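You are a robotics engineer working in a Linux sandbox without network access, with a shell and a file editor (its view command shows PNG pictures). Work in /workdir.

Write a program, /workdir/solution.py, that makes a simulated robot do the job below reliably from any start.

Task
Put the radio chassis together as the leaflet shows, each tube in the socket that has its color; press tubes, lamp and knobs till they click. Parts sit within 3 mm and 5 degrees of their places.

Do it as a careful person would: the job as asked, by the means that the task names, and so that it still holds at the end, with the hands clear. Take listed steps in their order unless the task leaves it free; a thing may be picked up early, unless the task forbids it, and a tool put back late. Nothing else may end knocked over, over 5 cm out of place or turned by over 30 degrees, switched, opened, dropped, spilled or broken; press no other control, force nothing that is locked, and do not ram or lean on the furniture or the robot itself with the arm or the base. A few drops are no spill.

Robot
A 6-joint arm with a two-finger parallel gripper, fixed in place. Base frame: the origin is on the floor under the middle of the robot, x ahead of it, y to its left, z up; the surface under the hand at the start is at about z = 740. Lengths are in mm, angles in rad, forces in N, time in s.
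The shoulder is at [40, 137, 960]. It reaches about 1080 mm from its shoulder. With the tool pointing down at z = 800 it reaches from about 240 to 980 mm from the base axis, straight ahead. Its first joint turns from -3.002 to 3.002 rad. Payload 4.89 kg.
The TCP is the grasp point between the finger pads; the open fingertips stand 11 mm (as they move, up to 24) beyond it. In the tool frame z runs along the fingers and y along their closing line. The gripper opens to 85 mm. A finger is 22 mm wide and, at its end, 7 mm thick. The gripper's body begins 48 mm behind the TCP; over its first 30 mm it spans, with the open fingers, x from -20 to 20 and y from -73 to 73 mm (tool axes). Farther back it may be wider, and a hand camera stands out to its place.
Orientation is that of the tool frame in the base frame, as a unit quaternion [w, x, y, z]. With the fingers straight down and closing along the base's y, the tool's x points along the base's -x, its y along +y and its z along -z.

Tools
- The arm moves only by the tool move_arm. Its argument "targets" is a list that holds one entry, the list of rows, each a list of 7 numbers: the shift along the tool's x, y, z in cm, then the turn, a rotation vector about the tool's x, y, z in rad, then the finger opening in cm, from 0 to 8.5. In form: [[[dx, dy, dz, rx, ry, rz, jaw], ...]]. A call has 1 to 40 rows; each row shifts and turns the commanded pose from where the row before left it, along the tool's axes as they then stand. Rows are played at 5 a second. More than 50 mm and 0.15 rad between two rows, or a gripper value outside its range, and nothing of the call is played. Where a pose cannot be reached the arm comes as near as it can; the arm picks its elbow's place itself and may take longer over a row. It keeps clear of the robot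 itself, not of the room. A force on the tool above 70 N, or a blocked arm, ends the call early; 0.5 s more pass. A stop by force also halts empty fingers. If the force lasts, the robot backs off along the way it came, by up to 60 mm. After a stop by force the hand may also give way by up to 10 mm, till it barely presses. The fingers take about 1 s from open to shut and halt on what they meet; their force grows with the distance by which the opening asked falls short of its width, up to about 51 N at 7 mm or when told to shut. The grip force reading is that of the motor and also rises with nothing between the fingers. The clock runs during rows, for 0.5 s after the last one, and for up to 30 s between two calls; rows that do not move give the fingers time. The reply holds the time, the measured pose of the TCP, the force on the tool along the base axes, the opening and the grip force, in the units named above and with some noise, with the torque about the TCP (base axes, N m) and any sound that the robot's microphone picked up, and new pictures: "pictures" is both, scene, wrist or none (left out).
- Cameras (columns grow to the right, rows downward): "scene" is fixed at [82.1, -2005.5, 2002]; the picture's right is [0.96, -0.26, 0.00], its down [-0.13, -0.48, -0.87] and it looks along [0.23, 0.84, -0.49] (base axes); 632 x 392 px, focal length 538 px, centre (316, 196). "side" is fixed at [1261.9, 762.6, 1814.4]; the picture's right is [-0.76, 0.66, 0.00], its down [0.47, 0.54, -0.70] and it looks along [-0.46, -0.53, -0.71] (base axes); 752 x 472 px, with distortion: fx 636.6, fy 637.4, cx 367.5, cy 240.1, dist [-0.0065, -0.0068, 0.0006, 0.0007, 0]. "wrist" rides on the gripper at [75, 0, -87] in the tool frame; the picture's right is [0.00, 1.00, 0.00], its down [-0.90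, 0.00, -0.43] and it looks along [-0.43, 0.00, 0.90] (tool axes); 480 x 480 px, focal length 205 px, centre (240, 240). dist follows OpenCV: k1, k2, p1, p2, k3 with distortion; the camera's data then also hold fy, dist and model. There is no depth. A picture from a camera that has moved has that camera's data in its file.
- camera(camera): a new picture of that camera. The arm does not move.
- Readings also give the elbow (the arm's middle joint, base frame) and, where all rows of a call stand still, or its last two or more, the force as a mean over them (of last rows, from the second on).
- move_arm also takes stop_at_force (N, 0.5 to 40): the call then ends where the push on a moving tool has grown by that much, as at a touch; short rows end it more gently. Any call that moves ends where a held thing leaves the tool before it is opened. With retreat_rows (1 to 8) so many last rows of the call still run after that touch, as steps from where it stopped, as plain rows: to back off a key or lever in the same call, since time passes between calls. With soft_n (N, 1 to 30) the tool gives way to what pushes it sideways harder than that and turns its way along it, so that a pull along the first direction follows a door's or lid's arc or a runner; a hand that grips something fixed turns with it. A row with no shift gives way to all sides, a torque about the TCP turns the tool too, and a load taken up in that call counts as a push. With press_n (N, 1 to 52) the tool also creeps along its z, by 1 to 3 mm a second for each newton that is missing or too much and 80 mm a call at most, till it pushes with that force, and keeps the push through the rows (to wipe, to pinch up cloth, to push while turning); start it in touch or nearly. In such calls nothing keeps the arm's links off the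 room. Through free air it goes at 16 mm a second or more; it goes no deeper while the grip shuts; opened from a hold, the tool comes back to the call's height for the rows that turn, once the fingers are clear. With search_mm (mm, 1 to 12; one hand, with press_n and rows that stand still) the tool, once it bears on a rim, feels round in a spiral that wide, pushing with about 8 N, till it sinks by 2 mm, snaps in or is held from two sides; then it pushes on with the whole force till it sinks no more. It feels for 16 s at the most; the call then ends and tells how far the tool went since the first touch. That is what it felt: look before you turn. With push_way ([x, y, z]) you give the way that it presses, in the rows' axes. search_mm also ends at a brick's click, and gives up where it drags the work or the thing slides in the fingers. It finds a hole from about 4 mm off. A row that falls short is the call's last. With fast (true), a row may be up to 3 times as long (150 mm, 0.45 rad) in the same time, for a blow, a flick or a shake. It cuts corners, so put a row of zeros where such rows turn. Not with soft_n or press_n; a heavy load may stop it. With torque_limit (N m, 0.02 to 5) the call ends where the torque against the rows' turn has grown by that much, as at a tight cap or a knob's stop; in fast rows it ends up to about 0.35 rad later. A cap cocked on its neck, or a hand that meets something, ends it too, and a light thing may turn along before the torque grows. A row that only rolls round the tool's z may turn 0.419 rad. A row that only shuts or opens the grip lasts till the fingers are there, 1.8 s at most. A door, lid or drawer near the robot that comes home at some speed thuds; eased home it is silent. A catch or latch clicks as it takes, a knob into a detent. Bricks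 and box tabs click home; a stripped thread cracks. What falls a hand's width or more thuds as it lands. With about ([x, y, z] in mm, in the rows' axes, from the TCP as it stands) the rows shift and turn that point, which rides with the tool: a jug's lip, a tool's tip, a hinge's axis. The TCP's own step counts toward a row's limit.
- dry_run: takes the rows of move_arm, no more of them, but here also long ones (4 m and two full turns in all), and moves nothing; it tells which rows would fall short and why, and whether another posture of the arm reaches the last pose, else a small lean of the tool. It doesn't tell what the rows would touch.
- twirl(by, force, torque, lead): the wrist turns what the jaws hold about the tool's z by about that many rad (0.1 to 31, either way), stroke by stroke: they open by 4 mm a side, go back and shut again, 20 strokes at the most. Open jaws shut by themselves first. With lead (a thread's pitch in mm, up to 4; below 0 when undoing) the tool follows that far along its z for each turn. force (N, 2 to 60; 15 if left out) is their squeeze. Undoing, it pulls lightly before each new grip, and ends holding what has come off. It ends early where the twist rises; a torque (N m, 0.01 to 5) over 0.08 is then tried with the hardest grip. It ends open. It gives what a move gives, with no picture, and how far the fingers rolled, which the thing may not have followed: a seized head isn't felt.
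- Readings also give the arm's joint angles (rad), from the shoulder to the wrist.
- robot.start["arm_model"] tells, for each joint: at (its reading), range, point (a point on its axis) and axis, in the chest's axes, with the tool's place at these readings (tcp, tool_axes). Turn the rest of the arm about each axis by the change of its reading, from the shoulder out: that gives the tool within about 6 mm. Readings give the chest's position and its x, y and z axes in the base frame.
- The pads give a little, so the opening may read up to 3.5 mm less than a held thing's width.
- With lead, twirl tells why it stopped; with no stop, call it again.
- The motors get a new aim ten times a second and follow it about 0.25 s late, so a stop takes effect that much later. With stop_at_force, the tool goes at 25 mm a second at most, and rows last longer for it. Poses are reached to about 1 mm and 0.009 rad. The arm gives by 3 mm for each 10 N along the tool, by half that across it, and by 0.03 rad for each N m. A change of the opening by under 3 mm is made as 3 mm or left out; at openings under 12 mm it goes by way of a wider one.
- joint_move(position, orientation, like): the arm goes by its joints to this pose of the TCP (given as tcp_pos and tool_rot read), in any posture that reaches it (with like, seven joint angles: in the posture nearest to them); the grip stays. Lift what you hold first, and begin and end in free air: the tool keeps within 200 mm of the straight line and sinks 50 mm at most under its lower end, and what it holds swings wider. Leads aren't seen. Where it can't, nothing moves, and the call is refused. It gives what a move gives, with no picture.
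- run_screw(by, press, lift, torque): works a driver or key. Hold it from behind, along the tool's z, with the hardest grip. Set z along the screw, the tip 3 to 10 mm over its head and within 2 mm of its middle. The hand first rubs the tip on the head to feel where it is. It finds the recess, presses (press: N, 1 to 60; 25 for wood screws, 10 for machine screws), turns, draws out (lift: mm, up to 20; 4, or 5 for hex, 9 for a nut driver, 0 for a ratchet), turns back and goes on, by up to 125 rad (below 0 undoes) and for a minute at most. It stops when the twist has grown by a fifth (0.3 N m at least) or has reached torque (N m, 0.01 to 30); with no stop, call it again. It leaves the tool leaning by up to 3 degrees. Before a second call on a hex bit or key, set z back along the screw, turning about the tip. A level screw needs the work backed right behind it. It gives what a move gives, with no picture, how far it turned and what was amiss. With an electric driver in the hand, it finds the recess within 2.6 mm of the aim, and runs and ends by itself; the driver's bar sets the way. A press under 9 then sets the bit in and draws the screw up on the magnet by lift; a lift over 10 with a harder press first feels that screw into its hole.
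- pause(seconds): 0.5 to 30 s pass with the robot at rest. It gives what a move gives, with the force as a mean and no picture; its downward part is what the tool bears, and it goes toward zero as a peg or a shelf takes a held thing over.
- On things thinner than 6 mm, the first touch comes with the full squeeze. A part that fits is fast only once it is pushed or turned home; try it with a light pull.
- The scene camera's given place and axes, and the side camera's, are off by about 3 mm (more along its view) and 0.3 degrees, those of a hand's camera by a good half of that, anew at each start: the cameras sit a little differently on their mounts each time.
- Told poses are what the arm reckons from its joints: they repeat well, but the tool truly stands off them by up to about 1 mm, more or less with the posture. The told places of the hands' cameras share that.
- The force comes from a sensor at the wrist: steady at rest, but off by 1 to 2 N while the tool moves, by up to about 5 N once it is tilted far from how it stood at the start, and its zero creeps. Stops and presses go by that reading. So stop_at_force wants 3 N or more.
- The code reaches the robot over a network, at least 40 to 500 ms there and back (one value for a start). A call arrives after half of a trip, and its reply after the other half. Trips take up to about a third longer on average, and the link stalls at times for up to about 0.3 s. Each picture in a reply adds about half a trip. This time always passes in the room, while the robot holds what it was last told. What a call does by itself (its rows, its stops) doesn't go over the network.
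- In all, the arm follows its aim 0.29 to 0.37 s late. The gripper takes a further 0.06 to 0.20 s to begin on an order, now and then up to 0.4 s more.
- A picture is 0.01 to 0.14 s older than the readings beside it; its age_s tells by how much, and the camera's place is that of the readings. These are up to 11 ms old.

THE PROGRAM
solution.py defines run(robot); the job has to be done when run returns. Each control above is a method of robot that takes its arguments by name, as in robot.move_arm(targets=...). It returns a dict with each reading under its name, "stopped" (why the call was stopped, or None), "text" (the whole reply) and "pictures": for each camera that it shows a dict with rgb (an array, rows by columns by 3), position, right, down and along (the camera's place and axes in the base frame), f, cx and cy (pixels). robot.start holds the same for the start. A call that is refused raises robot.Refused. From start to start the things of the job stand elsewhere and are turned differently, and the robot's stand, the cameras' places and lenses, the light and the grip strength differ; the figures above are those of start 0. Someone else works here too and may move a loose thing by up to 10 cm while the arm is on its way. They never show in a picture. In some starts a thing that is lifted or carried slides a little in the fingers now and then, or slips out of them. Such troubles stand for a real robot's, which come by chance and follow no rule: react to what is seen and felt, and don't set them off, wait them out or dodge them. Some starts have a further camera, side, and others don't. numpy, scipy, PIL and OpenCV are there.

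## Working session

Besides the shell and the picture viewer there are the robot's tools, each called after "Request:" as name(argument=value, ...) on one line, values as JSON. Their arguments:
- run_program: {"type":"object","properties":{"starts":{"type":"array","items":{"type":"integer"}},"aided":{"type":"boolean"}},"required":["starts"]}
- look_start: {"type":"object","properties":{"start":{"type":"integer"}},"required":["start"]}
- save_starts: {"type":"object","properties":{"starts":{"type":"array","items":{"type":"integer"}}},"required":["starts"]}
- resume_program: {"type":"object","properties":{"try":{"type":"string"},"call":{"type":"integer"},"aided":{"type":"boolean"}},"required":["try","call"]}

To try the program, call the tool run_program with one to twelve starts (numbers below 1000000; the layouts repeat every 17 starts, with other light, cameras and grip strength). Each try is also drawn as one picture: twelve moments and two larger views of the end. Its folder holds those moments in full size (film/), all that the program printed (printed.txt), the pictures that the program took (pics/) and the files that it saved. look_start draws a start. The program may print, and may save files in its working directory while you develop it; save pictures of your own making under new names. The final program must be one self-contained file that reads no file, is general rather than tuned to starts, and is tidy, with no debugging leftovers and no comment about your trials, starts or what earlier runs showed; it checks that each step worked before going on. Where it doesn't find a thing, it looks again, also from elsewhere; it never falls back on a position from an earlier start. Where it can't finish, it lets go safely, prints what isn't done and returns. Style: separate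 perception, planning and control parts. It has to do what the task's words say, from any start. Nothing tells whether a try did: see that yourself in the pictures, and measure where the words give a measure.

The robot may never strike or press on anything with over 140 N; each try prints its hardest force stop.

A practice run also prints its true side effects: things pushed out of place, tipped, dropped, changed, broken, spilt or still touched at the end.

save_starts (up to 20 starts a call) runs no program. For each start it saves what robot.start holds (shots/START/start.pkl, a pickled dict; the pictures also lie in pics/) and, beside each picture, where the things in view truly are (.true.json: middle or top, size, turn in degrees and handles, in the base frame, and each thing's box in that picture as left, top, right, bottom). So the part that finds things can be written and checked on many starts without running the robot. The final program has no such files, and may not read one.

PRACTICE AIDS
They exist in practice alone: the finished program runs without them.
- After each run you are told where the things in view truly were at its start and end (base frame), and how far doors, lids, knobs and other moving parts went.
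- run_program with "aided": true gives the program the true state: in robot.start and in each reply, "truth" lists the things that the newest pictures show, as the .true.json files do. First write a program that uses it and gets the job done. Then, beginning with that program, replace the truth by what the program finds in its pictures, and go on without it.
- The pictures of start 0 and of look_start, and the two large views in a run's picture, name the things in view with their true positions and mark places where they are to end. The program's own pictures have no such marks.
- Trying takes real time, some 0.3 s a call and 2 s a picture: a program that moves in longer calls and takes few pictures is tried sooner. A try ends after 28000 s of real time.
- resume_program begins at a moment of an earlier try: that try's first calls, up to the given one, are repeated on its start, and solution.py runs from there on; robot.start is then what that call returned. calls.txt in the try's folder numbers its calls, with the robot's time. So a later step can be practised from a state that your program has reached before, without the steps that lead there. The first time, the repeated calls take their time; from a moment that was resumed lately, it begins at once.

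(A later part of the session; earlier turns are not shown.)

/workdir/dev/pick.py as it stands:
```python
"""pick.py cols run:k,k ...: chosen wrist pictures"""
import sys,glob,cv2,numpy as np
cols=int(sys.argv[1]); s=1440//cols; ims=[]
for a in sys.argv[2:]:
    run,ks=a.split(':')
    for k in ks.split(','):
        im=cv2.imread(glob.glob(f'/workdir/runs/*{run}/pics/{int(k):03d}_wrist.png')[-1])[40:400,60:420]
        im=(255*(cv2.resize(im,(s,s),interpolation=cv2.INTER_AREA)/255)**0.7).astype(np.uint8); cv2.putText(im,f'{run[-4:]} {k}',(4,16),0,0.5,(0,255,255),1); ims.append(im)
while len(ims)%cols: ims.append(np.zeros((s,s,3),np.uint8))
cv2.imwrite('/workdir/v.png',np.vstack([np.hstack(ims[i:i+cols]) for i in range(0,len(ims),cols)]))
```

View /workdir/m0.png

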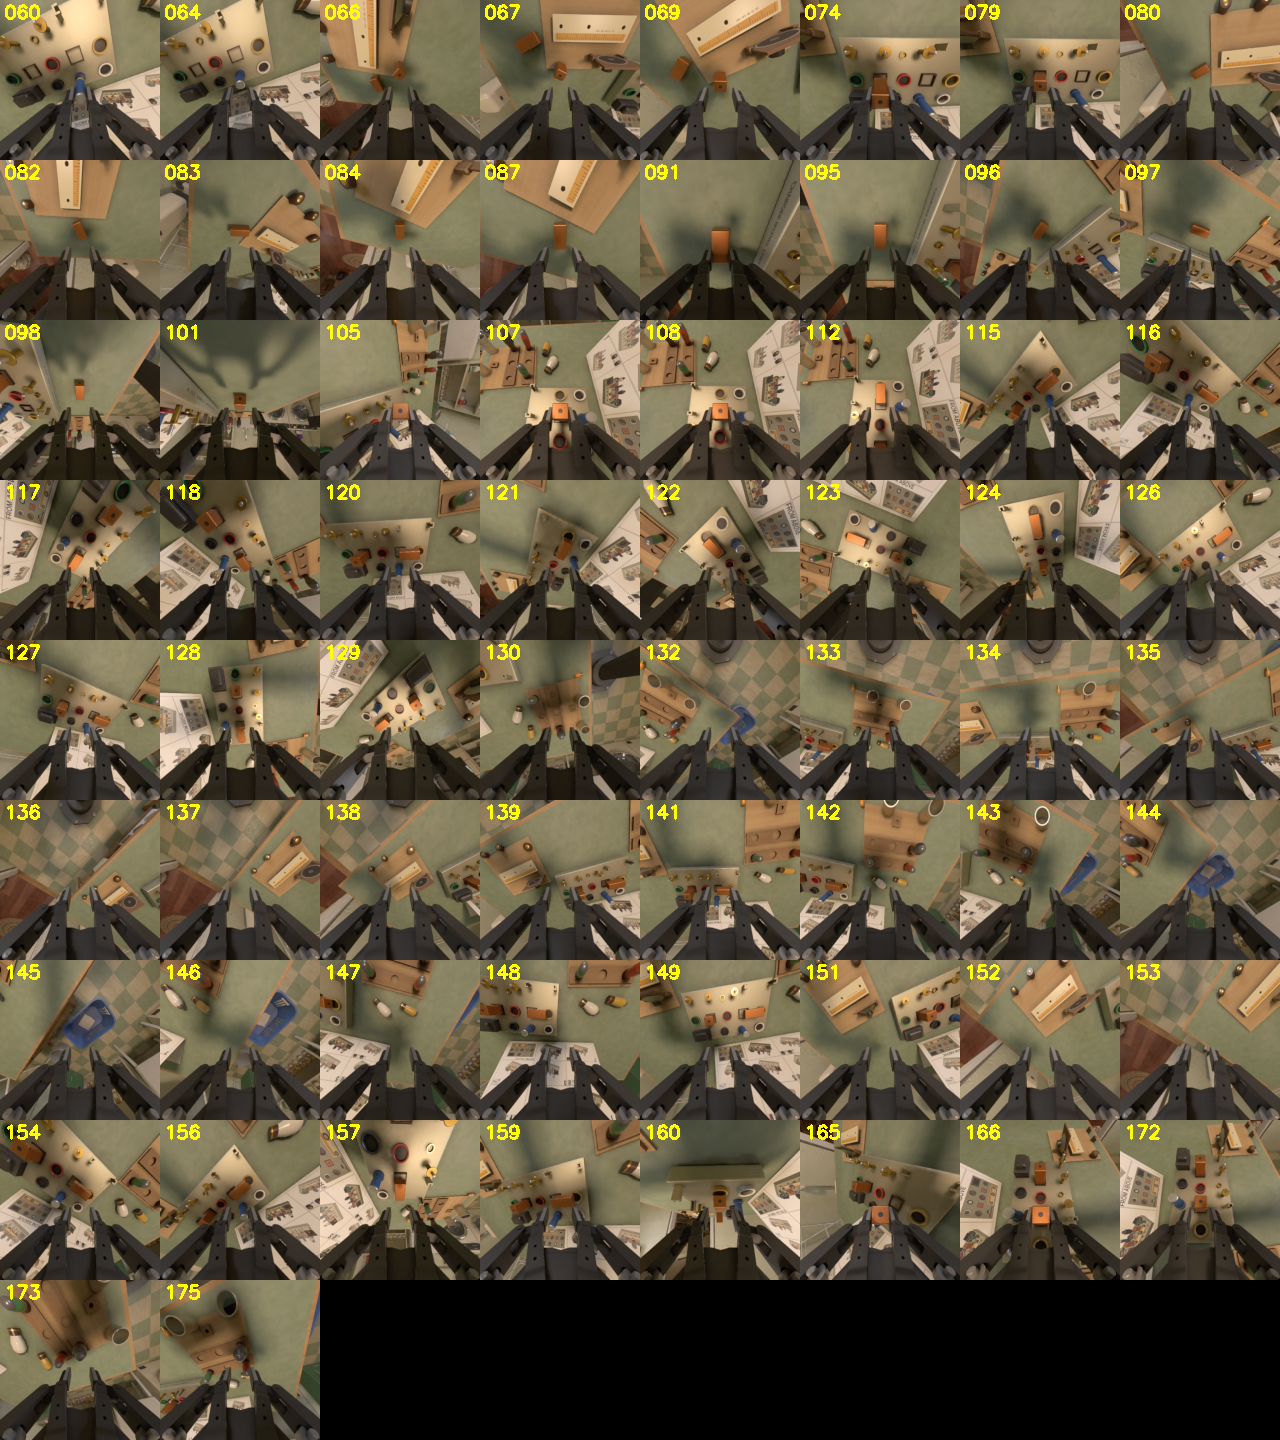

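View /workdir/m1.png

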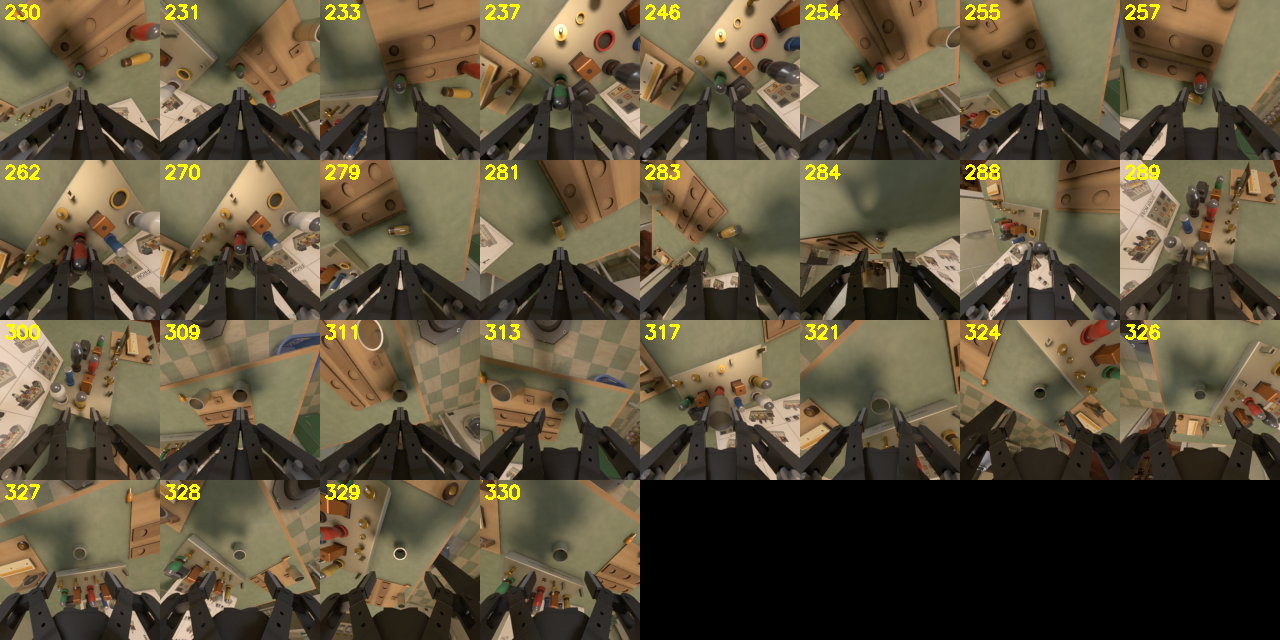

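```bash
cd /workdir && sed -n 1700,2164p solution.py
```

```text
        short = length(goal[:3, 3] - start[:3, 3]) < 60
        for height in self.scene.floor + hang + np.arange(30 if short else CARRY_HEIGHT, 300, 15):
            first, last = self.raised(start, height), self.raised(goal, height)
            legs = [self.kinematics.between(a, b) for a, b in ((start, first), (first, last), (last, goal))]
            if not all(self.kinematics.reaches(leg[:-1], SLACK).all() for leg in legs[1:]):
                continue
            gaps = [obstacles.clearance(leg, opening, carried).min() for leg, carried in zip(legs, (None, load, load))]
            if gaps[1] >= ROOM - 2 and min(gaps) > 0.5:
                return np.concatenate([leg for leg in legs if not np.allclose(leg[0], leg[-1], atol=1e-5)] or legs[-1:])
        return None


# ======================================================================================
# Control
# ======================================================================================

ATTEMPTS = 8
PRESSES = 3
ON_RIM = 3.5
GIVE = 0.33  # mm per N along the tool


class Trouble(Exception):
    """A step didn't work."""


class Arm:
    """Turns poses into the robot's calls, and keeps track of the pose that the robot is told to hold."""

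    def __init__(self, robot):
        self.robot, self.reply = robot, robot.start
        self.aim, self.opening, self.clicks = self.pose, FULL_OPENING, 0

    @property
    def pose(self):
        return read_pose(self.reply)

    @property
    def force(self):
        return np.array(self.reply.get('mean force', self.reply['contact_force']))

    @property
    def width(self):
        return self.reply['gripper_width']

    def follow(self, poses, rest=2, **options):
        """Moves through the poses and rests for some rows. False if the robot stopped short."""
        poses = np.array([self.aim, *poses, *[poses[-1]] * rest])
        steps = inverse(poses[:-1]) @ poses[1:]
        rows = np.c_[steps[:, :3, 3] / 10, rotation_vector(steps), np.full(len(steps), self.opening / 10)]
        for chunk in np.array_split(rows, -(-len(rows) // 40)):
            self.reply = self.robot.move_arm(targets=[chunk.tolist()], **options)
            self.clicks += 'snap' in self.reply['text']
            if self.reply['stopped'] or 'out of reach' in self.reply['text']:
                self.aim = self.pose
                return False
        self.aim = poses[-1]
        return True

    def slide(self, goal, step=10.0, **options):
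        """Moves straight to a pose near by, in rows of this length."""
        offset, twist = goal[:3, 3] - self.aim[:3, 3], rotation_vector(goal @ inverse(self.aim))
        t = np.linspace(0, 1, 2 + int(max(length(offset) / step, length(twist) / 0.06)))[1:, None]
        return self.follow(moved(turn(t * twist) @ frame(self.aim[:3, :3]), self.aim[:3, 3] + t * offset), **options)

    def settle(self, share=0.5):
        """Brings the reckoned aim nearer to the measured pose; for use at rest in free air."""
        pose = self.pose
        self.aim = moved(turned(self.aim, share * rotation_vector(pose @ inverse(self.aim)), self.aim[:3, 3]),
                         share * (pose[:3, 3] - self.aim[:3, 3]))

    def set_fingers(self, opening):
        self.opening = min(opening, FULL_OPENING)
        self.follow([self.aim])

    def feel_for_hole(self, force):
        """Lets the robot feel round for the hole under a part that bears on its rim."""
        self.follow([self.aim], press_n=force, search_mm=4, push_way=(-self.aim[2, :3]).tolist())
        self.aim = self.pose

    def press_till_click(self, free_force, limit, lowest):
        """Pushes down ever harder, till a click is heard, the force is at its limit or the tool at its lowest.

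        The arm strays sideways as it gives, which would cock the part, so each step makes up for that.
        """
        clicks, start = self.clicks, self.pose[:3, 3]
        for force in (*np.arange(14, limit, 7), limit):
            push = self.force - free_force
            if self.clicks > clicks or self.pose[2, 3] < lowest:
                break
            sideways = np.clip(start - self.pose[:3, 3] + GIVE / 2 * push, -1.2, 1.2) * (1, 1, 0)
            down = max(GIVE * (force - push[2]), 1.2)
            if force > push[2] + 1 and not self.slide(moved(self.aim, sideways - down * UP), 1.5):
                break

    def unload(self, free_force):
        """Eases off till the tool barely presses."""
        for _ in range(3):
            push = (self.force - free_force)[2]
            if push > 4:
                self.slide(moved(self.aim, max(GIVE * (push - 1), 1.2) * UP), 4)


class Assembly:
    """Does the job: looks round, then fills the leaflet's seats in turn and checks each."""

    def __init__(self, robot):
        self.arm = Arm(robot)
        self.scene = Scene(robot.start)
        self.planner = Planner(self.scene, robot.start)
        self.held = self.grip = self.taken_from = None

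    # ---- Moving and looking

    def route_to(self, goal):
        return self.planner.route(self.arm.aim, goal, self.arm.width, self.held, self.grip)

    def go(self, goal, **options):
        """Moves to a pose, over everything that is known."""
        route = self.route_to(goal)
        if route is None:
            raise Trouble('there is no free way')
        if not self.arm.follow(route, rest=3, **options):
            raise Trouble('the arm stopped on its way')
        self.arm.settle()

    def rise(self):
        """Lifts the hand clear by feel; where that is stopped, with the wrist straightening on the way."""
        arm, kinematics, height = self.arm, self.planner.kinematics, self.scene.floor + 170
        if not arm.slide(self.planner.raised(arm.aim, height), 5, stop_at_force=10):
            goal = self.planner.raised(kinematics.upright(arm.aim), height)
            arm.follow(kinematics.between(arm.aim, goal), stop_at_force=10)

    def view_from(self, pose):
        self.go(pose, pictures='wrist')
        return self.last_view()

    def last_view(self):
        view = View(self.arm.reply, self.scene.camera)
        if self.held:
            self.held.pose = view.tool @ inverse(self.grip)
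        return view

    def look_from(self, poses):
        """Pictures from those of the poses that there is a free way to."""
        views = [self.view_from(pose) for pose in poses if pose is not None and self.route_to(pose) is not None]
        if not views:
            raise Trouble('there is no free place to look from')
        return views

    def look_round(self, point, headings, slants, distance):
        """Pictures of a point from several sides; the headings count from the robot's line of sight."""
        bearing = np.arctan2(*(point - self.planner.kinematics.base)[1::-1])
        roll = self.planner.kinematics.solve(self.arm.aim)[0][3]
        return self.look_from([self.planner.viewpoint(point, bearing + heading, slant, distance)
                               for heading, slant in zip(sorted(headings, reverse=roll < 0), cycle(slants))])

    def survey(self):
        """Finds the chassis, the trays and the parts."""
        scene, views = self.scene, []
        for height, spacing in ((270, 220), (205, 150)):
            views += self.look_from(self.planner.overview(height, spacing))
            scene.camera.learn_light(views)
            if scene.find_anywhere(scene.chassis, views):
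                break
        else:
            raise Trouble('the chassis is not to be seen')
        views += self.look_round(scene.chassis.middle, (-2.4, -1.5, -0.8, 0, 0.8, 1.5, 2.4), (0.3, 0.9), 250)
        scene.calibrate(views)
        scene.find_leaflet(views)
        volume = scene.volume(scene.trays, views, *TABLE_AREA, 40)
        for tray in scene.trays:
            with suppress(Trouble):
                if not scene.find_fixture(tray, volume, views):
                    self.search(tray)
                views += self.look_round(tray.middle + 20 * UP, np.linspace(-2.6, 2.6, 7), (0.35, 0.6), 275)
        if not scene.find_parts(views):
            views += self.look_from(self.planner.overview(205, 150))
            scene.find_parts(views)
        for tray in scene.things(scene.chassis, *scene.parts):
            tray.pose = scene.fit_tray(tray, tray.pose, views).pose

    def search(self, thing):
        """Looks for a thing round the place where it was last, and then all over the table. Returns the pictures."""
        scene, views = self.scene, []
        if thing in scene.parts:
            thing.lose()
        place = thing.lost_at if thing.pose is None else thing.middle
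        if place is not None:
            place, reach = np.array([*place[:2], scene.floor + 25]), 135 + thing.shape.radius
            views = self.look_round(place, (-2.2, -1.1, 0, 1.1, 2.2), (0.35, 0.55), 230 + thing.shape.radius / 2)
            movable = [part for part in scene.things(thing, scene.chassis, *scene.trays) if not part.clicked]
            displaced = scene.drop_doubted(movable, views)
            found = scene.find_again(thing, views, [place], reach)
            for part in displaced:
                scene.find_again(part, views, [part.lost_at], 100 + part.shape.radius)
            if found:
                return views
        views += self.look_round(scene.chassis.middle, (-2.6, -1.6, -0.5, 0.5, 1.6, 2.6), (0.1, 0.45), 260)
        views += self.look_from(self.planner.overview(225, 150))
        if not scene.find_anywhere(thing, views):
            raise Trouble(f'the {thing.name} is not to be seen')
        return views

    def inspect(self, part):
        """Takes a fresh look at a part and its neighbours, and finds what has moved. Returns the pictures."""
        scene = self.scene
        views = [] if part.pose is None else self.look_round(part.middle, (-0.7, 0.7), (0.45,), 200)
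        if not (views and scene.track(part, views, 2.5)):
            earlier = scene.nearest_views(self.search(part), part.middle, 5)
            views = self.look_round(part.middle, (-0.7, 0.7), (0.3,), 200)
            if scene.doubts(part, views) or not scene.track(part, earlier + views):
                part.lose()
                raise Trouble('it cannot be made out')
        for thing in [thing for thing in scene.things(part, *scene.seated_parts()) if scene.doubts(thing, views)]:
            self.search(thing)
        return views

    def tell_ends(self, part, views):
        """Settles which end of a marked part is the upper one, looking at its ends if need be. False if it can't."""
        for sign in (1, -1):
            if part.mark is None or self.scene.turn_mark_up(part, views):
                return True
            heading = np.arctan2(*(-sign * part.pose[1::-1, 2]))
            views = self.look_from([self.planner.viewpoint(part.middle, heading, 0.7, 200)])
        return self.scene.turn_mark_up(part, views)

    # ---- Handling

    def take(self, part, transfer, views):
        """Grips a part and lifts it."""
        arm, scene, planned = self.arm, self.scene, part.pose
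        arm.set_fingers(transfer.pick.opening)
        view = self.view_from(backed_off(transfer.pick.tool))
        if scene.doubts(part, [view], 0.29):
            raise Trouble('it is no longer where it was')
        scene.track(part, views + [view])
        tool = part.spun_like(part.pose, planned) @ inverse(planned) @ transfer.pick.tool
        if length((tool - transfer.pick.tool)[:3, 3]) > 3:
            raise Trouble('it has shifted')
        tool = backed_off(tool, -part.sink)
        if not arm.slide(tool, 2.5, stop_at_force=6):
            if length((arm.pose - tool)[:3, 3]) > 2.5:
                part.shunned.append(tool)
                arm.slide(backed_off(tool))
                raise Trouble('the fingers met something')
            arm.slide(backed_off(arm.aim, 1.2))
        grip = inverse(part.pose) @ tool @ shift(*(apply(inverse(tool), arm.pose[:3, 3]) * (1, 0, 1)))
        arm.set_fingers(0)
        if not -4.5 < arm.width - transfer.width < 2.5:
            part.shunned.append(tool)
            arm.set_fingers(max(transfer.pick.opening, arm.width + 6))
            arm.slide(backed_off(tool))
            raise Trouble('the fingers did not meet it rightly')
        self.held, self.grip = part, grip
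        part.clicked, part.presses, part.failures = False, 0, -1
        self.taken_from = replace(transfer, place=transfer.pick, target=part.pose, seat=None)
        if not arm.slide(moved(arm.aim, self.planner.lift(part, tool, transfer.width)), 7, rest=0):
            raise Trouble('the lift was stopped')

    def still_holds(self):
        return self.arm.width > max(self.taken_from.width - 7, 1)

    def line_up(self, transfer):
        """Holds the part over its target, by pictures of both. Returns the stance at the target."""
        scene, part, seat, stance = self.scene, self.held, transfer.seat, transfer.place
        for _ in range(5):
            view = self.view_from(moved(stance.tool, ((seat.depth if seat else 0) + HOVER) * UP))
            if not self.still_holds():
                raise Trouble('it slipped out of the fingers')
            grip = scene.track_held(part, self.grip, view, self.taken_from.pick.tool)
            if grip is None:
                raise Trouble('it cannot be made out in the fingers')
            self.grip, part.pose = grip, view.tool @ inverse(grip)
            if seat and not scene.track_chassis([view]):
                self.search(scene.chassis)
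            target = scene.seat_pose(seat) if seat else transfer.target
            previous, stance = stance.tool, self.planner.corrected(stance, part, grip, transfer.width, target, seat)
            if stance.tool is None:
                raise Trouble('it has slid too far in the fingers')
            if alike(previous, stance.tool, 2.5, 0.04):
                return stance
        raise Trouble('it keeps shifting in the fingers')

    def insert(self, tool, seat):
        """Lowers the held part into its seat, and presses it as hard as the grip bears. True if it went in."""
        arm = self.arm

        def height():
            return arm.pose[2, 3] - tool[2, 3]

        arm.slide(moved(tool, (seat.depth + HOVER) * UP))
        free_force, clicks = arm.force, arm.clicks
        arm.slide(moved(tool, -10 * UP), 1.5, stop_at_force=5)
        if height() > ON_RIM and arm.clicks == clicks and self.still_holds() and not any(seat.nudges):
            arm.feel_for_hole(10)
        inside = height() < np.clip(seat.depth - 3, ON_RIM, 6.5)
        if seat.clicks and inside and arm.clicks == clicks and self.still_holds():
            arm.press_till_click(free_force, 0.45 * arm.reply['gripper_force'], arm.pose[2, 3] - 4)
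        arm.unload(free_force)
        return inside or arm.clicks > clicks

    def press_home(self, part):
        """Presses on a part that stands in its seat with the shut fingertips. True if it clicks."""
        arm, stance, clicks = self.arm, self.planner.pressing(part), self.arm.clicks
        if stance.tool is None:
            raise Trouble('there is no room to press it')
        self.go(self.planner.raised(arm.aim, stance.tool[2, 3] + HOVER))
        arm.set_fingers(0)
        self.go(moved(stance.tool, 8 * UP))
        free_force = arm.force
        arm.slide(moved(stance.tool, -5 * UP), 1.5, stop_at_force=5)
        arm.press_till_click(free_force, 52, stance.tool[2, 3] - 7)
        arm.slide(moved(stance.tool, 25 * UP), 5)
        arm.settle(1.0)
        return arm.clicks > clicks

    def let_go(self, opening):
        """Opens the fingers, draws them back and takes a picture."""
        arm, part = self.arm, self.held
        part.pose, self.held = arm.pose @ inverse(self.grip), None
        arm.set_fingers(max(opening, 14))
        arm.slide(backed_off(arm.aim), 8, pictures='wrist')
        arm.settle(1.0)

    def put_down(self, stance):
        """Lowers the held part till it rests, and lets go."""
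        self.arm.slide(moved(stance.tool, -11 * UP), 1.3, stop_at_force=4)
        self.let_go(stance.opening)

    def put_in(self, transfer):
        """Puts the held part into its seat, checks that it sits there, and sees that it has clicked."""
        arm, scene, part, seat = self.arm, self.scene, self.held, transfer.seat
        clicks = arm.clicks
        for nudge in seat.nudges:
            stance = self.line_up(transfer)
            if self.insert(moved(stance.tool, nudge * scene.chassis.pose[:3, 1]), seat):
                break
            transfer = replace(transfer, place=stance)
            arm.slide(moved(arm.aim, (stance.tool[2, 3] + seat.depth + HOVER - arm.aim[2, 3]) * UP), 4)
        else:
            raise Trouble('it does not go in')
        self.let_go(stance.opening)
        part.pose, part.clicked = part.spun_like(scene.seat_pose(seat), part.pose), arm.clicks > clicks
        views = [self.last_view()]
        if not (scene.track(part, views) and scene.is_seated(part, seat)):
            views = self.inspect(part)
            scene.track_chassis(views)
        if not (self.tell_ends(part, views) and scene.is_seated(part, seat)):
            raise Trouble('it does not sit in its place')
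        self.secure(part, seat)

    def secure(self, part, seat):
        """Presses a part that stands in its seat home if need be, and counts the seat as filled."""
        scene = self.scene
        part.pose = part.spun_like(scene.seat_pose(seat), part.pose)
        if seat.clicks and not part.clicked:
            part.presses += 1
            part.clicked = self.press_home(part)
            if not part.clicked and part.presses < PRESSES:
                raise Trouble('it does not click')
        seat.part = part

    def set_aside(self, part):
        """Lays a part on the free table, after those of its neighbours that leave no room for the fingers."""
        for _ in range(4):
            views = self.inspect(part)
            taken, transfer = self.planner.clearing(part) or (part, None)
            if transfer is None:
                raise Trouble('there is no way to take it')
            self.scene.free_seat_of(taken)
            self.take(taken, transfer, views)
            self.put_down(self.line_up(transfer))
            if taken is part:
                return

    def clear_deck(self, seat):
        """Lays aside a part that has fallen on the chassis and isn't for this seat. False if there is none."""
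        for part in self.scene.loose_parts():
            if part.name != seat.name and part.failures < 3 and self.scene.is_stray(part):
                part.failures += 1
                self.set_aside(part)
                return True
        return False

    def fill(self, seat):
        """Brings a part to a seat, by way of the table if it has to be taken anew."""
        scene = self.scene
        part = self.planner.part_for(seat)
        part.failures += 1
        for _ in range(5):
            views = self.inspect(part)
            if seat not in scene.open_seats():
                raise Trouble('an earlier step has come undone')
            told = self.tell_ends(part, views)
            if told and scene.is_seated(part, seat):
                return self.secure(part, seat)
            transfer = self.planner.next_transfer(part, seat) if told else None
            if transfer is None:
                if part.failures < 2 and not scene.is_stray(part):
                    raise Trouble('it is hemmed in')
                return self.set_aside(part)
            self.take(part, transfer, views)
            if transfer.seat:
                return self.put_in(transfer)
            self.put_down(self.line_up(transfer))
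        raise Trouble('it cannot be brought into a fitting pose')

    def recover(self):
        """After trouble: puts down what is held, lifts the hand, and finds that part afresh."""
        arm, part = self.arm, self.held
        if part and self.still_holds():
            for transfer in (self.planner.way_to_table(part, self.grip, self.taken_from.width), self.taken_from):
                if transfer and self.held and self.still_holds():
                    with suppress(Trouble):
                        self.go(moved(transfer.place.tool, 25 * UP))
                        self.put_down(transfer.place)
        if self.held and self.still_holds():
            self.put_down(Stance(0, moved(arm.aim, -200 * UP), arm.width + 10))
        if self.held:
            part.pose, self.held = arm.pose @ inverse(self.grip), None
        if part:
            part.lose()
        self.rise()
        if part:
            arm.set_fingers(FULL_OPENING)
            self.search(part)

    # ---- The job

    def next_seat(self):
        """The farthest empty seat of the first unfinished step. One that gave trouble twice waits for the others."""
        return min(self.scene.open_seats(), key=lambda seat: (seat.failures // 2, -seat.place[0]), default=None)

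    def check_result(self):
        """Looks at the chassis with the hand clear, and frees the seats whose parts don't sit in them."""
        views = self.look_round(self.scene.chassis.middle, (-1.4, 0, 1.4), (0.35,), 290)
        self.scene.track_chassis(views)
        self.scene.drop_doubted(self.scene.seated_parts(), views)

    def work(self):
        self.survey()
        while (seat := self.next_seat()) and seat.failures < ATTEMPTS:
            try:
                if not self.clear_deck(seat):
                    self.fill(seat)
                if self.next_seat() is None:
                    self.check_result()
            except Trouble as trouble:
                print(f'{seat.name}: {trouble}')
                with suppress(Trouble):
                    self.recover()
            seat.failures += 1


def run(robot):
    assembly = Assembly(robot)
    try:
        assembly.work()
    except (Trouble, robot.Refused) as trouble:
        print('The job is given up:', trouble)
        with suppress(Trouble, robot.Refused):
            assembly.recover()
    missing = [seat.name for seat in assembly.scene.seats if not seat.done]
    print('Not done: ' + ', '.join(missing) if missing else 'The radio is put together.')
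```

```bash
cd /workdir && sed -n 100,115p runs/030_start4013/calls.txt; sed -n 160,173p runs/030_start4013/calls.txt; python dev/pick.py 3 4013:101,105,107,108,112,115,165,166,172
```

```text
100 465.3 s move_arm
101 468.2 s move_arm
102 471.1 s move_arm
103 474.1 s move_arm
104 476.8 s move_arm
105 479.8 s move_arm
106 482.7 s move_arm
107 485.7 s move_arm
108 488.6 s move_arm
109 491.6 s move_arm
110 494.5 s move_arm
111 497.0 s move_arm
112 500.0 s move_arm
113 502.9 s move_arm
114 505.9 s move_arm
115 508.8 s move_arm
160 672.7 s move_arm
161 676.8 s move_arm
162 682.2 s move_arm
163 684.7 s move_arm
164 691.6 s move_arm
165 698.3 s move_arm
166 703.0 s move_arm
167 704.9 s move_arm
168 706.9 s move_arm
169 713.4 s move_arm
170 719.7 s move_arm
171 721.9 s move_arm
172 725.4 s move_arm
173 728.0 s move_arm
```

View /workdir/v.png

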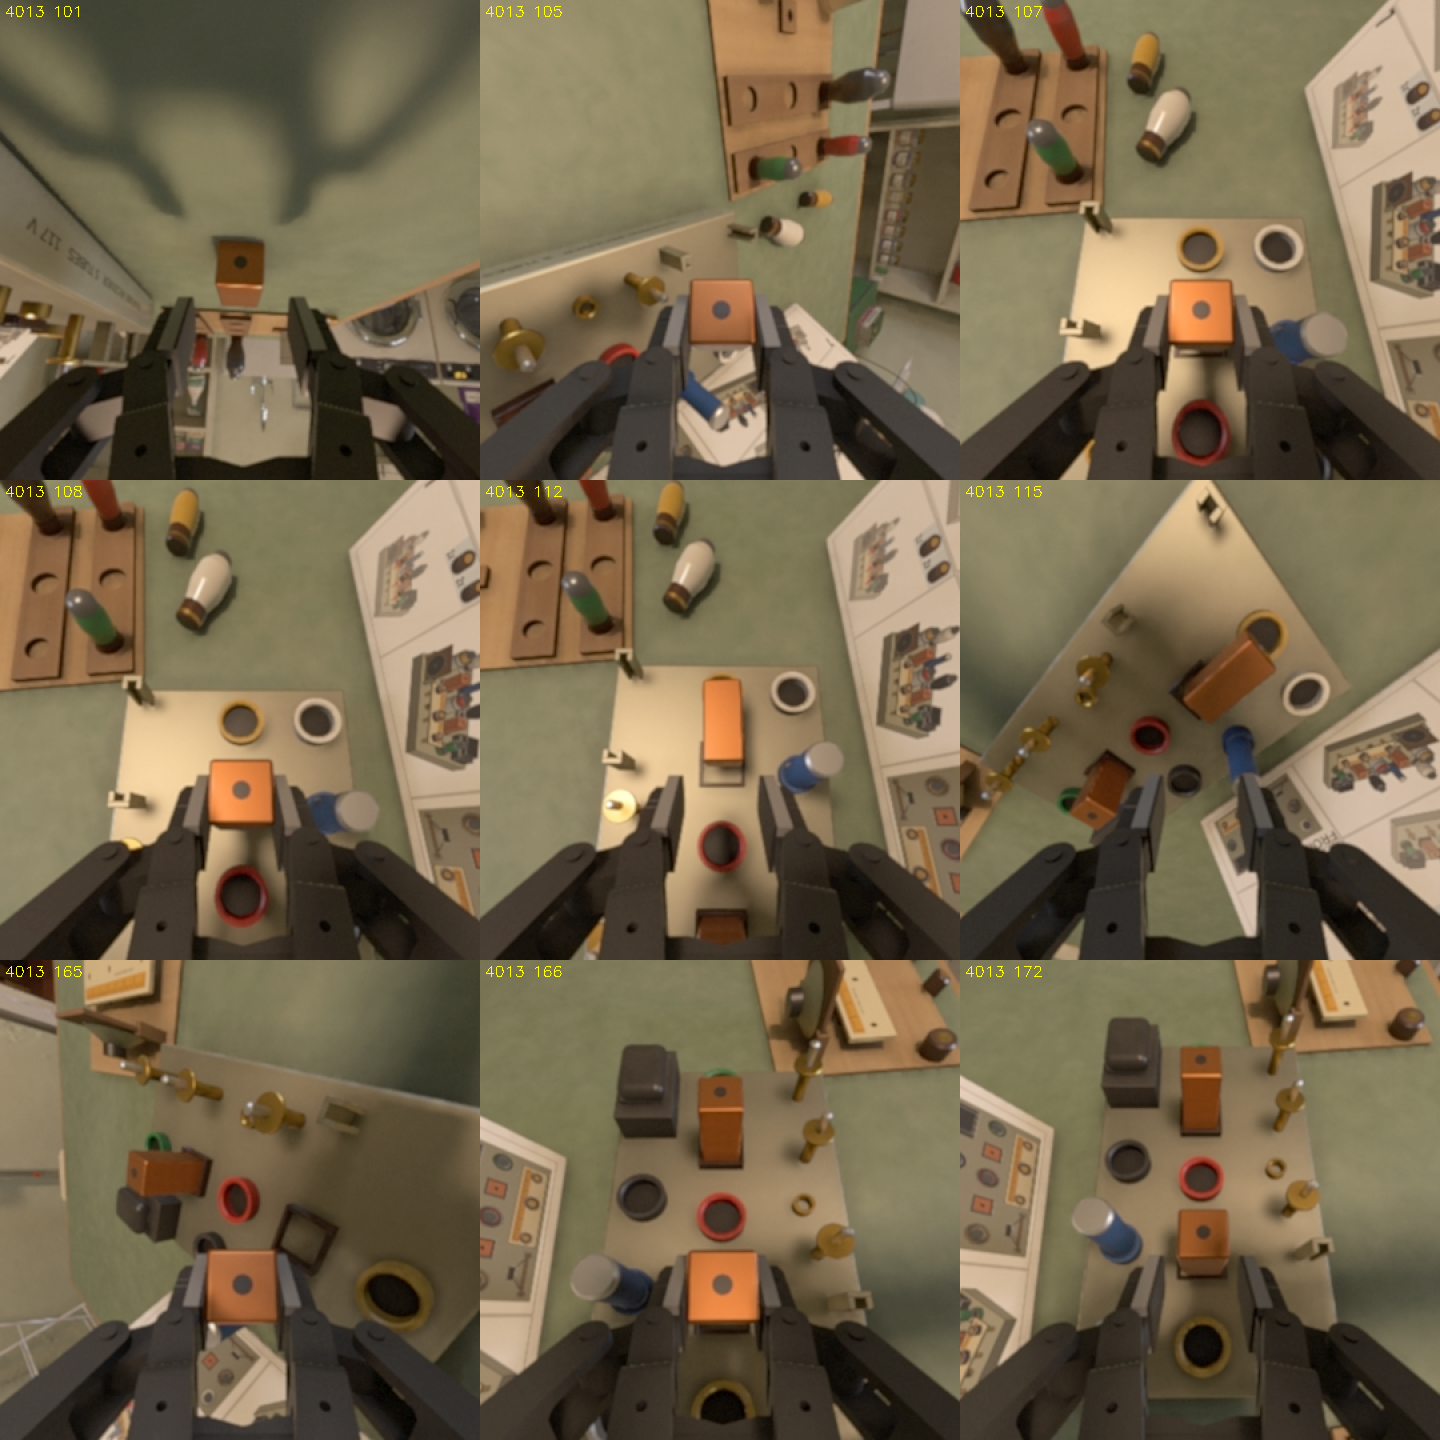

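```bash
cd /workdir && grep -n "def " src/c_perception.py | sed -n 1,120p; sed -n '/def track_held/,/^    def [a-z_]*(self/p' src/c_perception.py; ls runs/030_start4013/pics/10[0-9]*; cat runs/030_start4013/pics/105_wrist.json
```

```text
14:def read_pose(reply):
18:def camera_pose(picture):
29:    def __init__(self, start):
35:    def learn_light(self, views):
54:    def colour_bin(self, colours):
62:    def __init__(self, reply, camera):
76:    def pose(self):
79:    def pixels(self, local):
83:    def project(self, points):
86:    def frames(self, pixels, border=4):
89:    def sees(self, points, things):
107:    def colours_at(self, points):
110:    def likeness(self, points, material):
114:    def colour_bins(self, known):
122:    def find_edges(self, pixels, normals, reach):
139:def lookup(image, pixels, how=cv2.INTER_LINEAR):
152:def edge_equations(view, points, tangents, pivot, reach):
165:def fit(shape, pose, views, others=(), reaches=(4, 3, 2, 2), freedom=(5, 5, 5, 0.3, 0.3, 0.3), axes=np.eye(3),
202:def visible_outline(shape, pose, view, others):
211:def own_colour(materials, rise):
216:def colour_agreement(shape, pose, views, others):
235:    def __init__(self, views, low, high, materials, known):
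255:    def contrast(self, material, size):
263:    def probes(thing, rest):
278:    def proposals(self, thing, heights, count, allowed):
304:    def tumbled(self, thing, count, allowed):
316:        def score(poses):
340:def anywhere(places):
344:def distinct(thing, scored_poses, count):
361:    def __init__(self, start):
372:    def things(self, *without):
376:    def bodies(self, *without):
379:    def seated_parts(self):
382:    def loose_parts(self):
385:    def open_seats(self):
391:    def free_seat_of(self, part):
396:    def is_stray(self, part):
403:    def seat_pose(self, seat):
406:    def leaflet_gap(self, points):
416:    def before_leaflet(self, places):
419:    def beside_chassis(self, places):
423:    def near_trays(self, places):
428:    def room_for(self, fixture, places):
433:    def volume(self, wanted, views, middle, reach, height=110):
443:    def nearest_views(views, point, count):
447:    def overlaps(self, thing, pose):
458:    def floats(self, thing, pose):
465:    def rate(self, thing, match, views):
473:    def find_fixture(self, thing, volume, views):
475:        def allowed(places):
489:    def find_leaflet(self, views):
500:    def fit_tray(self, tray, pose, views):
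513:    def calibrate(self, views):
521:    def find_part(self, part, proposals, views, bar=MIN_WORTH):
541:    def find_parts(self, views):
551:    def find_again(self, thing, views, middles, reach, bar=SURE_WORTH):
564:    def find_anywhere(self, thing, views):
571:    def track(self, part, views, error=1.5):
591:    def doubts(self, thing, views, bar=0.18):
605:    def drop_doubted(self, parts, views):
614:    def place_fixture(self, thing, pose):
621:    def is_seated(self, part, seat):
626:    def track_chassis(self, views):
638:    def track_held(part, grip, view, pick):
651:        def worth(match):
669:    def turn_mark_up(self, part, views):
    def track_held(part, grip, view, pick):
        """The tool's pose in the held part's frame as the picture shows it; None if it can't be told.

        A part that has moved in the fingers has swung about their closing line, and has slid the
        way that was down at some time since the tool was at `pick`. One picture tells little about
        depth, so the larger such a move, the more clearly it has to show.
        """
        shape, pose, tool = part.shape, view.tool @ inverse(grip), view.tool
        pads, closing = apply(tool, (0, 0, 10)), tool[:3, 1]
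        size = length(apply(pose, shape.cloud) - pads).max()
        best = steady = fit(shape, pose, [view], [], (4, 3, 2, 2), (1, 0.4, 1, 0.006, 0.025, 0.006),
                            tool[:3, :3], closing)

        def worth(match):
            edges = (match.support - 0.25) * min(match.count / max(steady.count, 1), 1.2)
            return edges + 0.2 * colour_agreement(shape, match.pose, [view], [])

        most = worth(steady) + 0.06
        slants = spread(*sorted(np.arctan2(-at[2, 0], -at[2, 2]) for at in (pick, tool)), 0.5)
        swings = np.arange(-5, 6) * min(0.1, 3.5 / size)
        for slant, slide, swing in product(slants, np.arange(0, min(17, 0.5 * size), 3), swings):
            axes = (tool @ about(Y, slant))[:3, :3]
            start = moved(turned(pose, swing * closing, pads), slide * axes[:, 2])
            match = fit(shape, start, [view], [], (4, 3, 2), (1, 0.4, 1.5, 0.006, 0.025, 0.006), axes, closing)
            move = match.pose @ inverse(pose)
            handicap = 0.012 * length(apply(move, pads) - pads) + 1.2 * abs(rotation_vector(move) @ closing)
            if match.support > steady.support - 0.1 and (value := worth(match) - handicap) > most:
                best, most = match, value
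        report(f'  held {part.name} {best.support:.2f} n{best.count:.0f} {change(part, pose, best.pose, view.tool)}')  # dev
        return inverse(best.pose) @ tool if best.support > 0.25 else None

    def turn_mark_up(self, part, views):
runs/030_start4013/pics/101_wrist.json
runs/030_start4013/pics/101_wrist.png
runs/030_start4013/pics/105_wrist.json
runs/030_start4013/pics/105_wrist.png
runs/030_start4013/pics/107_wrist.json
runs/030_start4013/pics/107_wrist.png
runs/030_start4013/pics/108_wrist.json
runs/030_start4013/pics/108_wrist.png
{"position": [629.8, -207.1, 969.8], "right": [0.1302, 0.7022, 0.7], "down": [0.8729, -0.416, 0.255], "along": [0.4702, 0.5778, -0.667], "f": 205.1, "cx": 240.0, "cy": 240.0, "age_s": 0.051}# NOTES (dev)
```

```bash
cd /workdir && cat dev/pv.py; cat src/z_dev.py; cat build.py; ls dev; ls runs | tr '\n' ' '
```

```text
"""views from the pics of a run of the final build"""
from rv import *
import json,os
def pic_replies(name,opening=85):
    d=glob.glob(f'/workdir/runs/{name}')[0]; s=int(d.split('start')[-1]); st=pickle.load(open(f'/workdir/shots/{s}/start.pkl','rb')); told=Camera(st).told; out={}
    for f in sorted(glob.glob(d+'/pics/*_wrist.json'))[1:]:
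        w=json.load(open(f)); w['rgb']=cv2.imread(f[:-4]+'png')[...,::-1].copy(); T=camera_pose(w)@inverse(told)
        out[int(os.path.basename(f).split('_')[0])]=dict(pictures={'wrist':w},tcp_pos=T[:3,3],gripper_width=opening)
    return st,out
def survey_of(st,replies):
    sc=Scene(st); V=[View(r,sc.camera) for r in replies]; N=len(V)
    sc.camera.learn_light(V[:9]); sc.find_anywhere(sc.chassis,V[:9]); sc.calibrate(V[:N-14]); sc.find_leaflet(V[:N-14])
    vol=sc.volume(sc.trays,V[:N-14],*TABLE_AREA,40)
    for tr in sc.trays: sc.find_fixture(tr,vol,V[:N-14])
    sc.find_parts(V); return sc,V
def flip(p,pose):
    return turned(pose,np.pi*pose[:3,1],apply(pose,p.shape.middle))
def margins(sc,V):
    out=[]
    for p in sc.parts:
        if p.pose is None: out.append((p.name,None)); continue
        pose=p.pose; p.pose=None; near=sc.nearest_views(V,apply(pose,p.shape.middle),5); w=[]
        alts=[pose,flip(p,pose)]
        if p.name in('dial plate','speaker'): alts[1]=turned(pose,np.pi*pose[:3,2],apply(pose,(0,0,0)))
        for q in alts:
            m=fit(p.shape,q,near,sc.bodies(),(10,7,5,3,2,2),(6,6,6,.25,.25,.25)); w.append(m.support+0.1*colour_agreement(p.shape,m.pose,near,sc.bodies()))
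        p.pose=pose; out.append((p.name,round(w[0]-w[1],2),round(pose[2,2],1)))
    return out


import pickle, time, resource
LOGFILE = None
ONLY = None
SHOTS = []
def report(text):
    if LOGFILE: print(text, file=LOGFILE, flush=True)
def describe(part):
    if part.pose is None: return 'none'
    z = part.pose[:3, 2]
    return f'{np.round(part.middle, 1)} tilt {np.degrees(angle_between(z, UP)):.1f} az {np.degrees(np.arctan2(z[1], z[0])):.0f} yaw {np.degrees(np.arctan2(part.pose[1, 0], part.pose[0, 0])):.1f}'
def change(part, a, b, axes=np.eye(4)):
    R = axes[:3, :3]; b = part.spun_like(b, a)
    return f'foot {np.round((b[:3, 3] - a[:3, 3]) @ R, 1)} deg {np.round(np.degrees(rotation_vector(b @ inverse(a)) @ R), 1)}'
CALLS = [0]
def trace(arm, goal, options):
    CALLS[0] += 1; r = arm.reply
    extra = [l for l in r['text'].split('\n') if l.split(':')[0] not in ('t', 'tcp_pos', 'tool_rot', 'contact_force', 'moment', 'gripper_width', 'gripper_force', 'joint angles', 'elbow', 'chest position', 'chest axes', "joints allow a turn about the tool's z of", 'mean force') and 'picture' not in l]
    report(f"    #{CALLS[0]} t{r['t']:.0f} {np.round(r['tcp_pos'], 1)} e{np.round(arm.pose[:3, 3] - goal[:3, 3], 1)} r{length(rotation_vector(inverse(goal) @ arm.pose)):.3f} F{arm.force} w{arm.width} g{r['gripper_force']} {' '.join(options)} {' '.join(extra)[:200]}")
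def state(job):
    s = job.scene
    return dict(clarity=s.camera.clarity, mount=s.camera.mount.copy(), floor=s.floor, leaflet=s.leaflet.pose, poses=[x.pose for x in (s.chassis, *s.trays, *s.parts)], seats=[s.parts.index(x.part) if x.part else None for x in s.seats], held=s.parts.index(job.held) if job.held else None, grip=job.grip)
def keep(job, view):
    r = dict(job.arm.reply); w = dict(r['pictures']['wrist']); w['rgb'] = cv2.imencode('.png', w['rgb'])[1]; r['pictures'] = {'wrist': w}
    r['state'] = state(job); r['call'] = CALLS[0]; SHOTS.append(r); report(f'    view {len(SHOTS) - 1}')
def dump(job):
    report(f'SURVEYED {len(SHOTS)} views, mount {(inverse(job.scene.camera.told) @ job.scene.camera.mount)[:3, 3]} floor {job.scene.floor:.1f} clarity {job.scene.camera.clarity:.2f}')
    job.surveyed = len(SHOTS), state(job)
DROPS = 0
def skip(seat): return (ONLY is not None and not any(n in seat.name for n in ONLY)) or (DROPS and seat.failures >= 4)
plain_line_up, DROPPED = Assembly.line_up, []
def line_up_with_drop(job, transfer):
    if DROPS and transfer.seat and job.held not in DROPPED:
        DROPPED.append(job.held); arm = job.arm; rng = np.random.default_rng(int(arm.reply['t'] * 100))
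        route = job.planner.route(arm.aim, moved(transfer.place.tool, (transfer.seat.depth + HOVER) * UP), arm.width, job.held, job.grip)
        if job.held.name not in ('capacitor', 'coil can', 'small knob', 'large knob', 'lamp') or rng.random() < 0.25:
            if rng.random() < 0.3: return plain_line_up(job, transfer)
            plain_line_up(job, transfer); raise Trouble('practice put-back')
        if route is not None and rng.random() < DROPS:
            k = max(2, int(len(route) * rng.uniform(0.25, 1)))
            if k > 30: arm.follow(route[:k - 30 + 1], rest=0); route, k = route[k - 30 + 1:], 29
            poses = np.array([arm.aim, *route[:k + 2]]); steps = inverse(poses[:-1]) @ poses[1:]
            rows = np.c_[steps[:, :3, 3] / 10, rotation_vector(steps), np.where(np.arange(len(steps)) >= k - 2, min(8.5, arm.width / 10 + 0.8), 0)]
            arm.reply = arm.robot.move_arm(targets=[rows.tolist()]); trace(arm, poses[-1], {}); arm.aim = arm.pose
            report(f'DROP {job.held.name} at {k}/{len(route)} chassis frame {apply(inverse(job.scene.chassis.pose), arm.pose[:3, 3]).round()}')
            arm.slide(job.planner.raised(arm.aim, job.scene.floor + 170), 5); arm.set_fingers(0)
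            raise Trouble('practice drop')
    return plain_line_up(job, transfer)
Assembly.line_up = line_up_with_drop
def plan_note(part, t):
    lean = lambda s: np.degrees(np.arccos(np.clip(-s.tool[2, 2], -1, 1)))
    report(f"PLAN {part.name} {describe(part)} lean {lean(t.pick):.0f}>{lean(t.place):.0f} {'seat' if t.seat else 'stage'} cost {t.cost:.1f} open {t.pick.opening:.0f} w {t.width:.0f}")
def run(robot):
    global LOGFILE
    LOGFILE = open('log.txt', 'w'); job = Assembly(robot); t = time.process_time()
    try:
        job.work()
        print('not done:', [seat.name for seat in job.scene.seats if not seat.done])
    finally:
        st = dict(robot.start); st.pop('truth', None); st['pictures'] = {'wrist': {k: v for k, v in st['pictures']['wrist'].items() if k != 'rgb'}}
        pickle.dump(dict(shots=SHOTS, start=st, surveyed=getattr(job, 'surveyed', None), end=state(job)), open('views.pkl', 'wb'))
        print(f"calls {CALLS[0]} views {len(SHOTS)} t {job.arm.reply['t']:.0f} cpu {time.process_time() - t:.0f} mem {resource.getrusage(resource.RUSAGE_SELF).ru_maxrss // 1024}")
np.set_printoptions(suppress=True, linewidth=170, precision=2)
"""build.py [final | drops[prob] | name,name,...]: joins src/ into solution.py"""
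import glob,sys
final=sys.argv[1:]==['final']
parts=[open(f).read().strip('\n') for f in sorted(glob.glob('/workdir/src/[a-z]_*.py')) if not(final and 'z_dev' in f)]
text='\n\n\n'.join(parts)+'\n'
if final: text=''.join(l for l in text.splitlines(True) if not l.rstrip().endswith('# dev'))
elif sys.argv[1:] and sys.argv[1].startswith('drops'): text+=f'DROPS = {sys.argv[1][5:] or 1}\n'
elif sys.argv[1:]: text+=f'ONLY = {sys.argv[1].split(",")!r}\n'
compile(text,'solution.py','exec'); open('/workdir/solution.py','w').write(text); print(len(text.splitlines()),'lines')
base.py
cal.pkl
cand0.pkl
cand1.pkl
chassis.json
chassis2.json
colours.pkl
crops.py
dev_err.pkl
dl.py
dry_sets.pkl
ed.py
ends.py
geo.py
held.pkl
held.py
held2.pkl
hv.py
knobends.pkl
labels.pkl
lamps.py
lg.py
lib.py
m2.py
m3.py
m4.py
m_chassis.py
m_parts.py
meas.py
mk_held.py
mk_held2.py
mon.py
mont.py
o0.txt
o1.txt
o2.txt
pick.py
plot.py
pv.py
r0.pkl
r1.pkl
rv.py
scenes0.pkl
scenes1.pkl
sel.pkl
show.py
sm.py
sv.py
t1.py
t10.py
t11.py
t12.py
t13.py
t14.py
t15.py
t16.py
t17.py
t18.py
t19.py
t2.py
t20.py
t21.py
t22.py
t3.py
t30.py
t31.py
t32.py
t33.py
t34.py
t35.py
t36.py
t4.py
t40.py
t41.py
t42.py
t43.py
t44.py
t45.py
t46.py
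t47.py
t48.py
t49.py
t5.py
t50.py
t51.py
t52.py
t53.py
t54.py
t55.py
t56.py
t57.py
t58.py
t59.py
t6.py
t60.py
t61.py
t62.py
t63.py
t64.py
t65.py
t66.py
t67.py
t68.py
t69.py
t7.py
t70.py
t71.py
t72.py
t73.py
t74.py
t75.py
t76.py
t8.py
t9.py
tidy.sh
002_start0 003_start0 005_start20 006_start20 007_start20 007_start5 008_start102 009_start103 009_start104 009_start106 009_start107 009_start108 009_start109 009_start110 009_start122 010_start111 010_start112 010_start113 010_start114 010_start115 010_start116 010_start117 010_start118 011_start102 012_start205 012_start207 012_start209 012_start212 012_start213 012_start218 013_start207 013_start209 013_start212 013_start213 014_start306 014_start308 014_start309 014_start310 015_start324 015_start329 015_start333 015_start337 016_start0 017_start324 018_start324 019_start413 019_start417 019_start419 019_start424 020_start513 020_start517 020_start518 020_start522 023_start11 023_start2015 023_start2019 023_start518 024_start3009 024_start3014 024_start3024 024_start3025 025_start3010 025_start3011 025_start3013 025_start3015 027_start11 027_start3010 027_start3013 027_start3025 028_start4015 028_start4019 028_start4020 028_start4021 029_start4022 029_start4023 029_start4024 029_start4025 030_start4013 030_start4017 030_start4026 030_start4028 
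```

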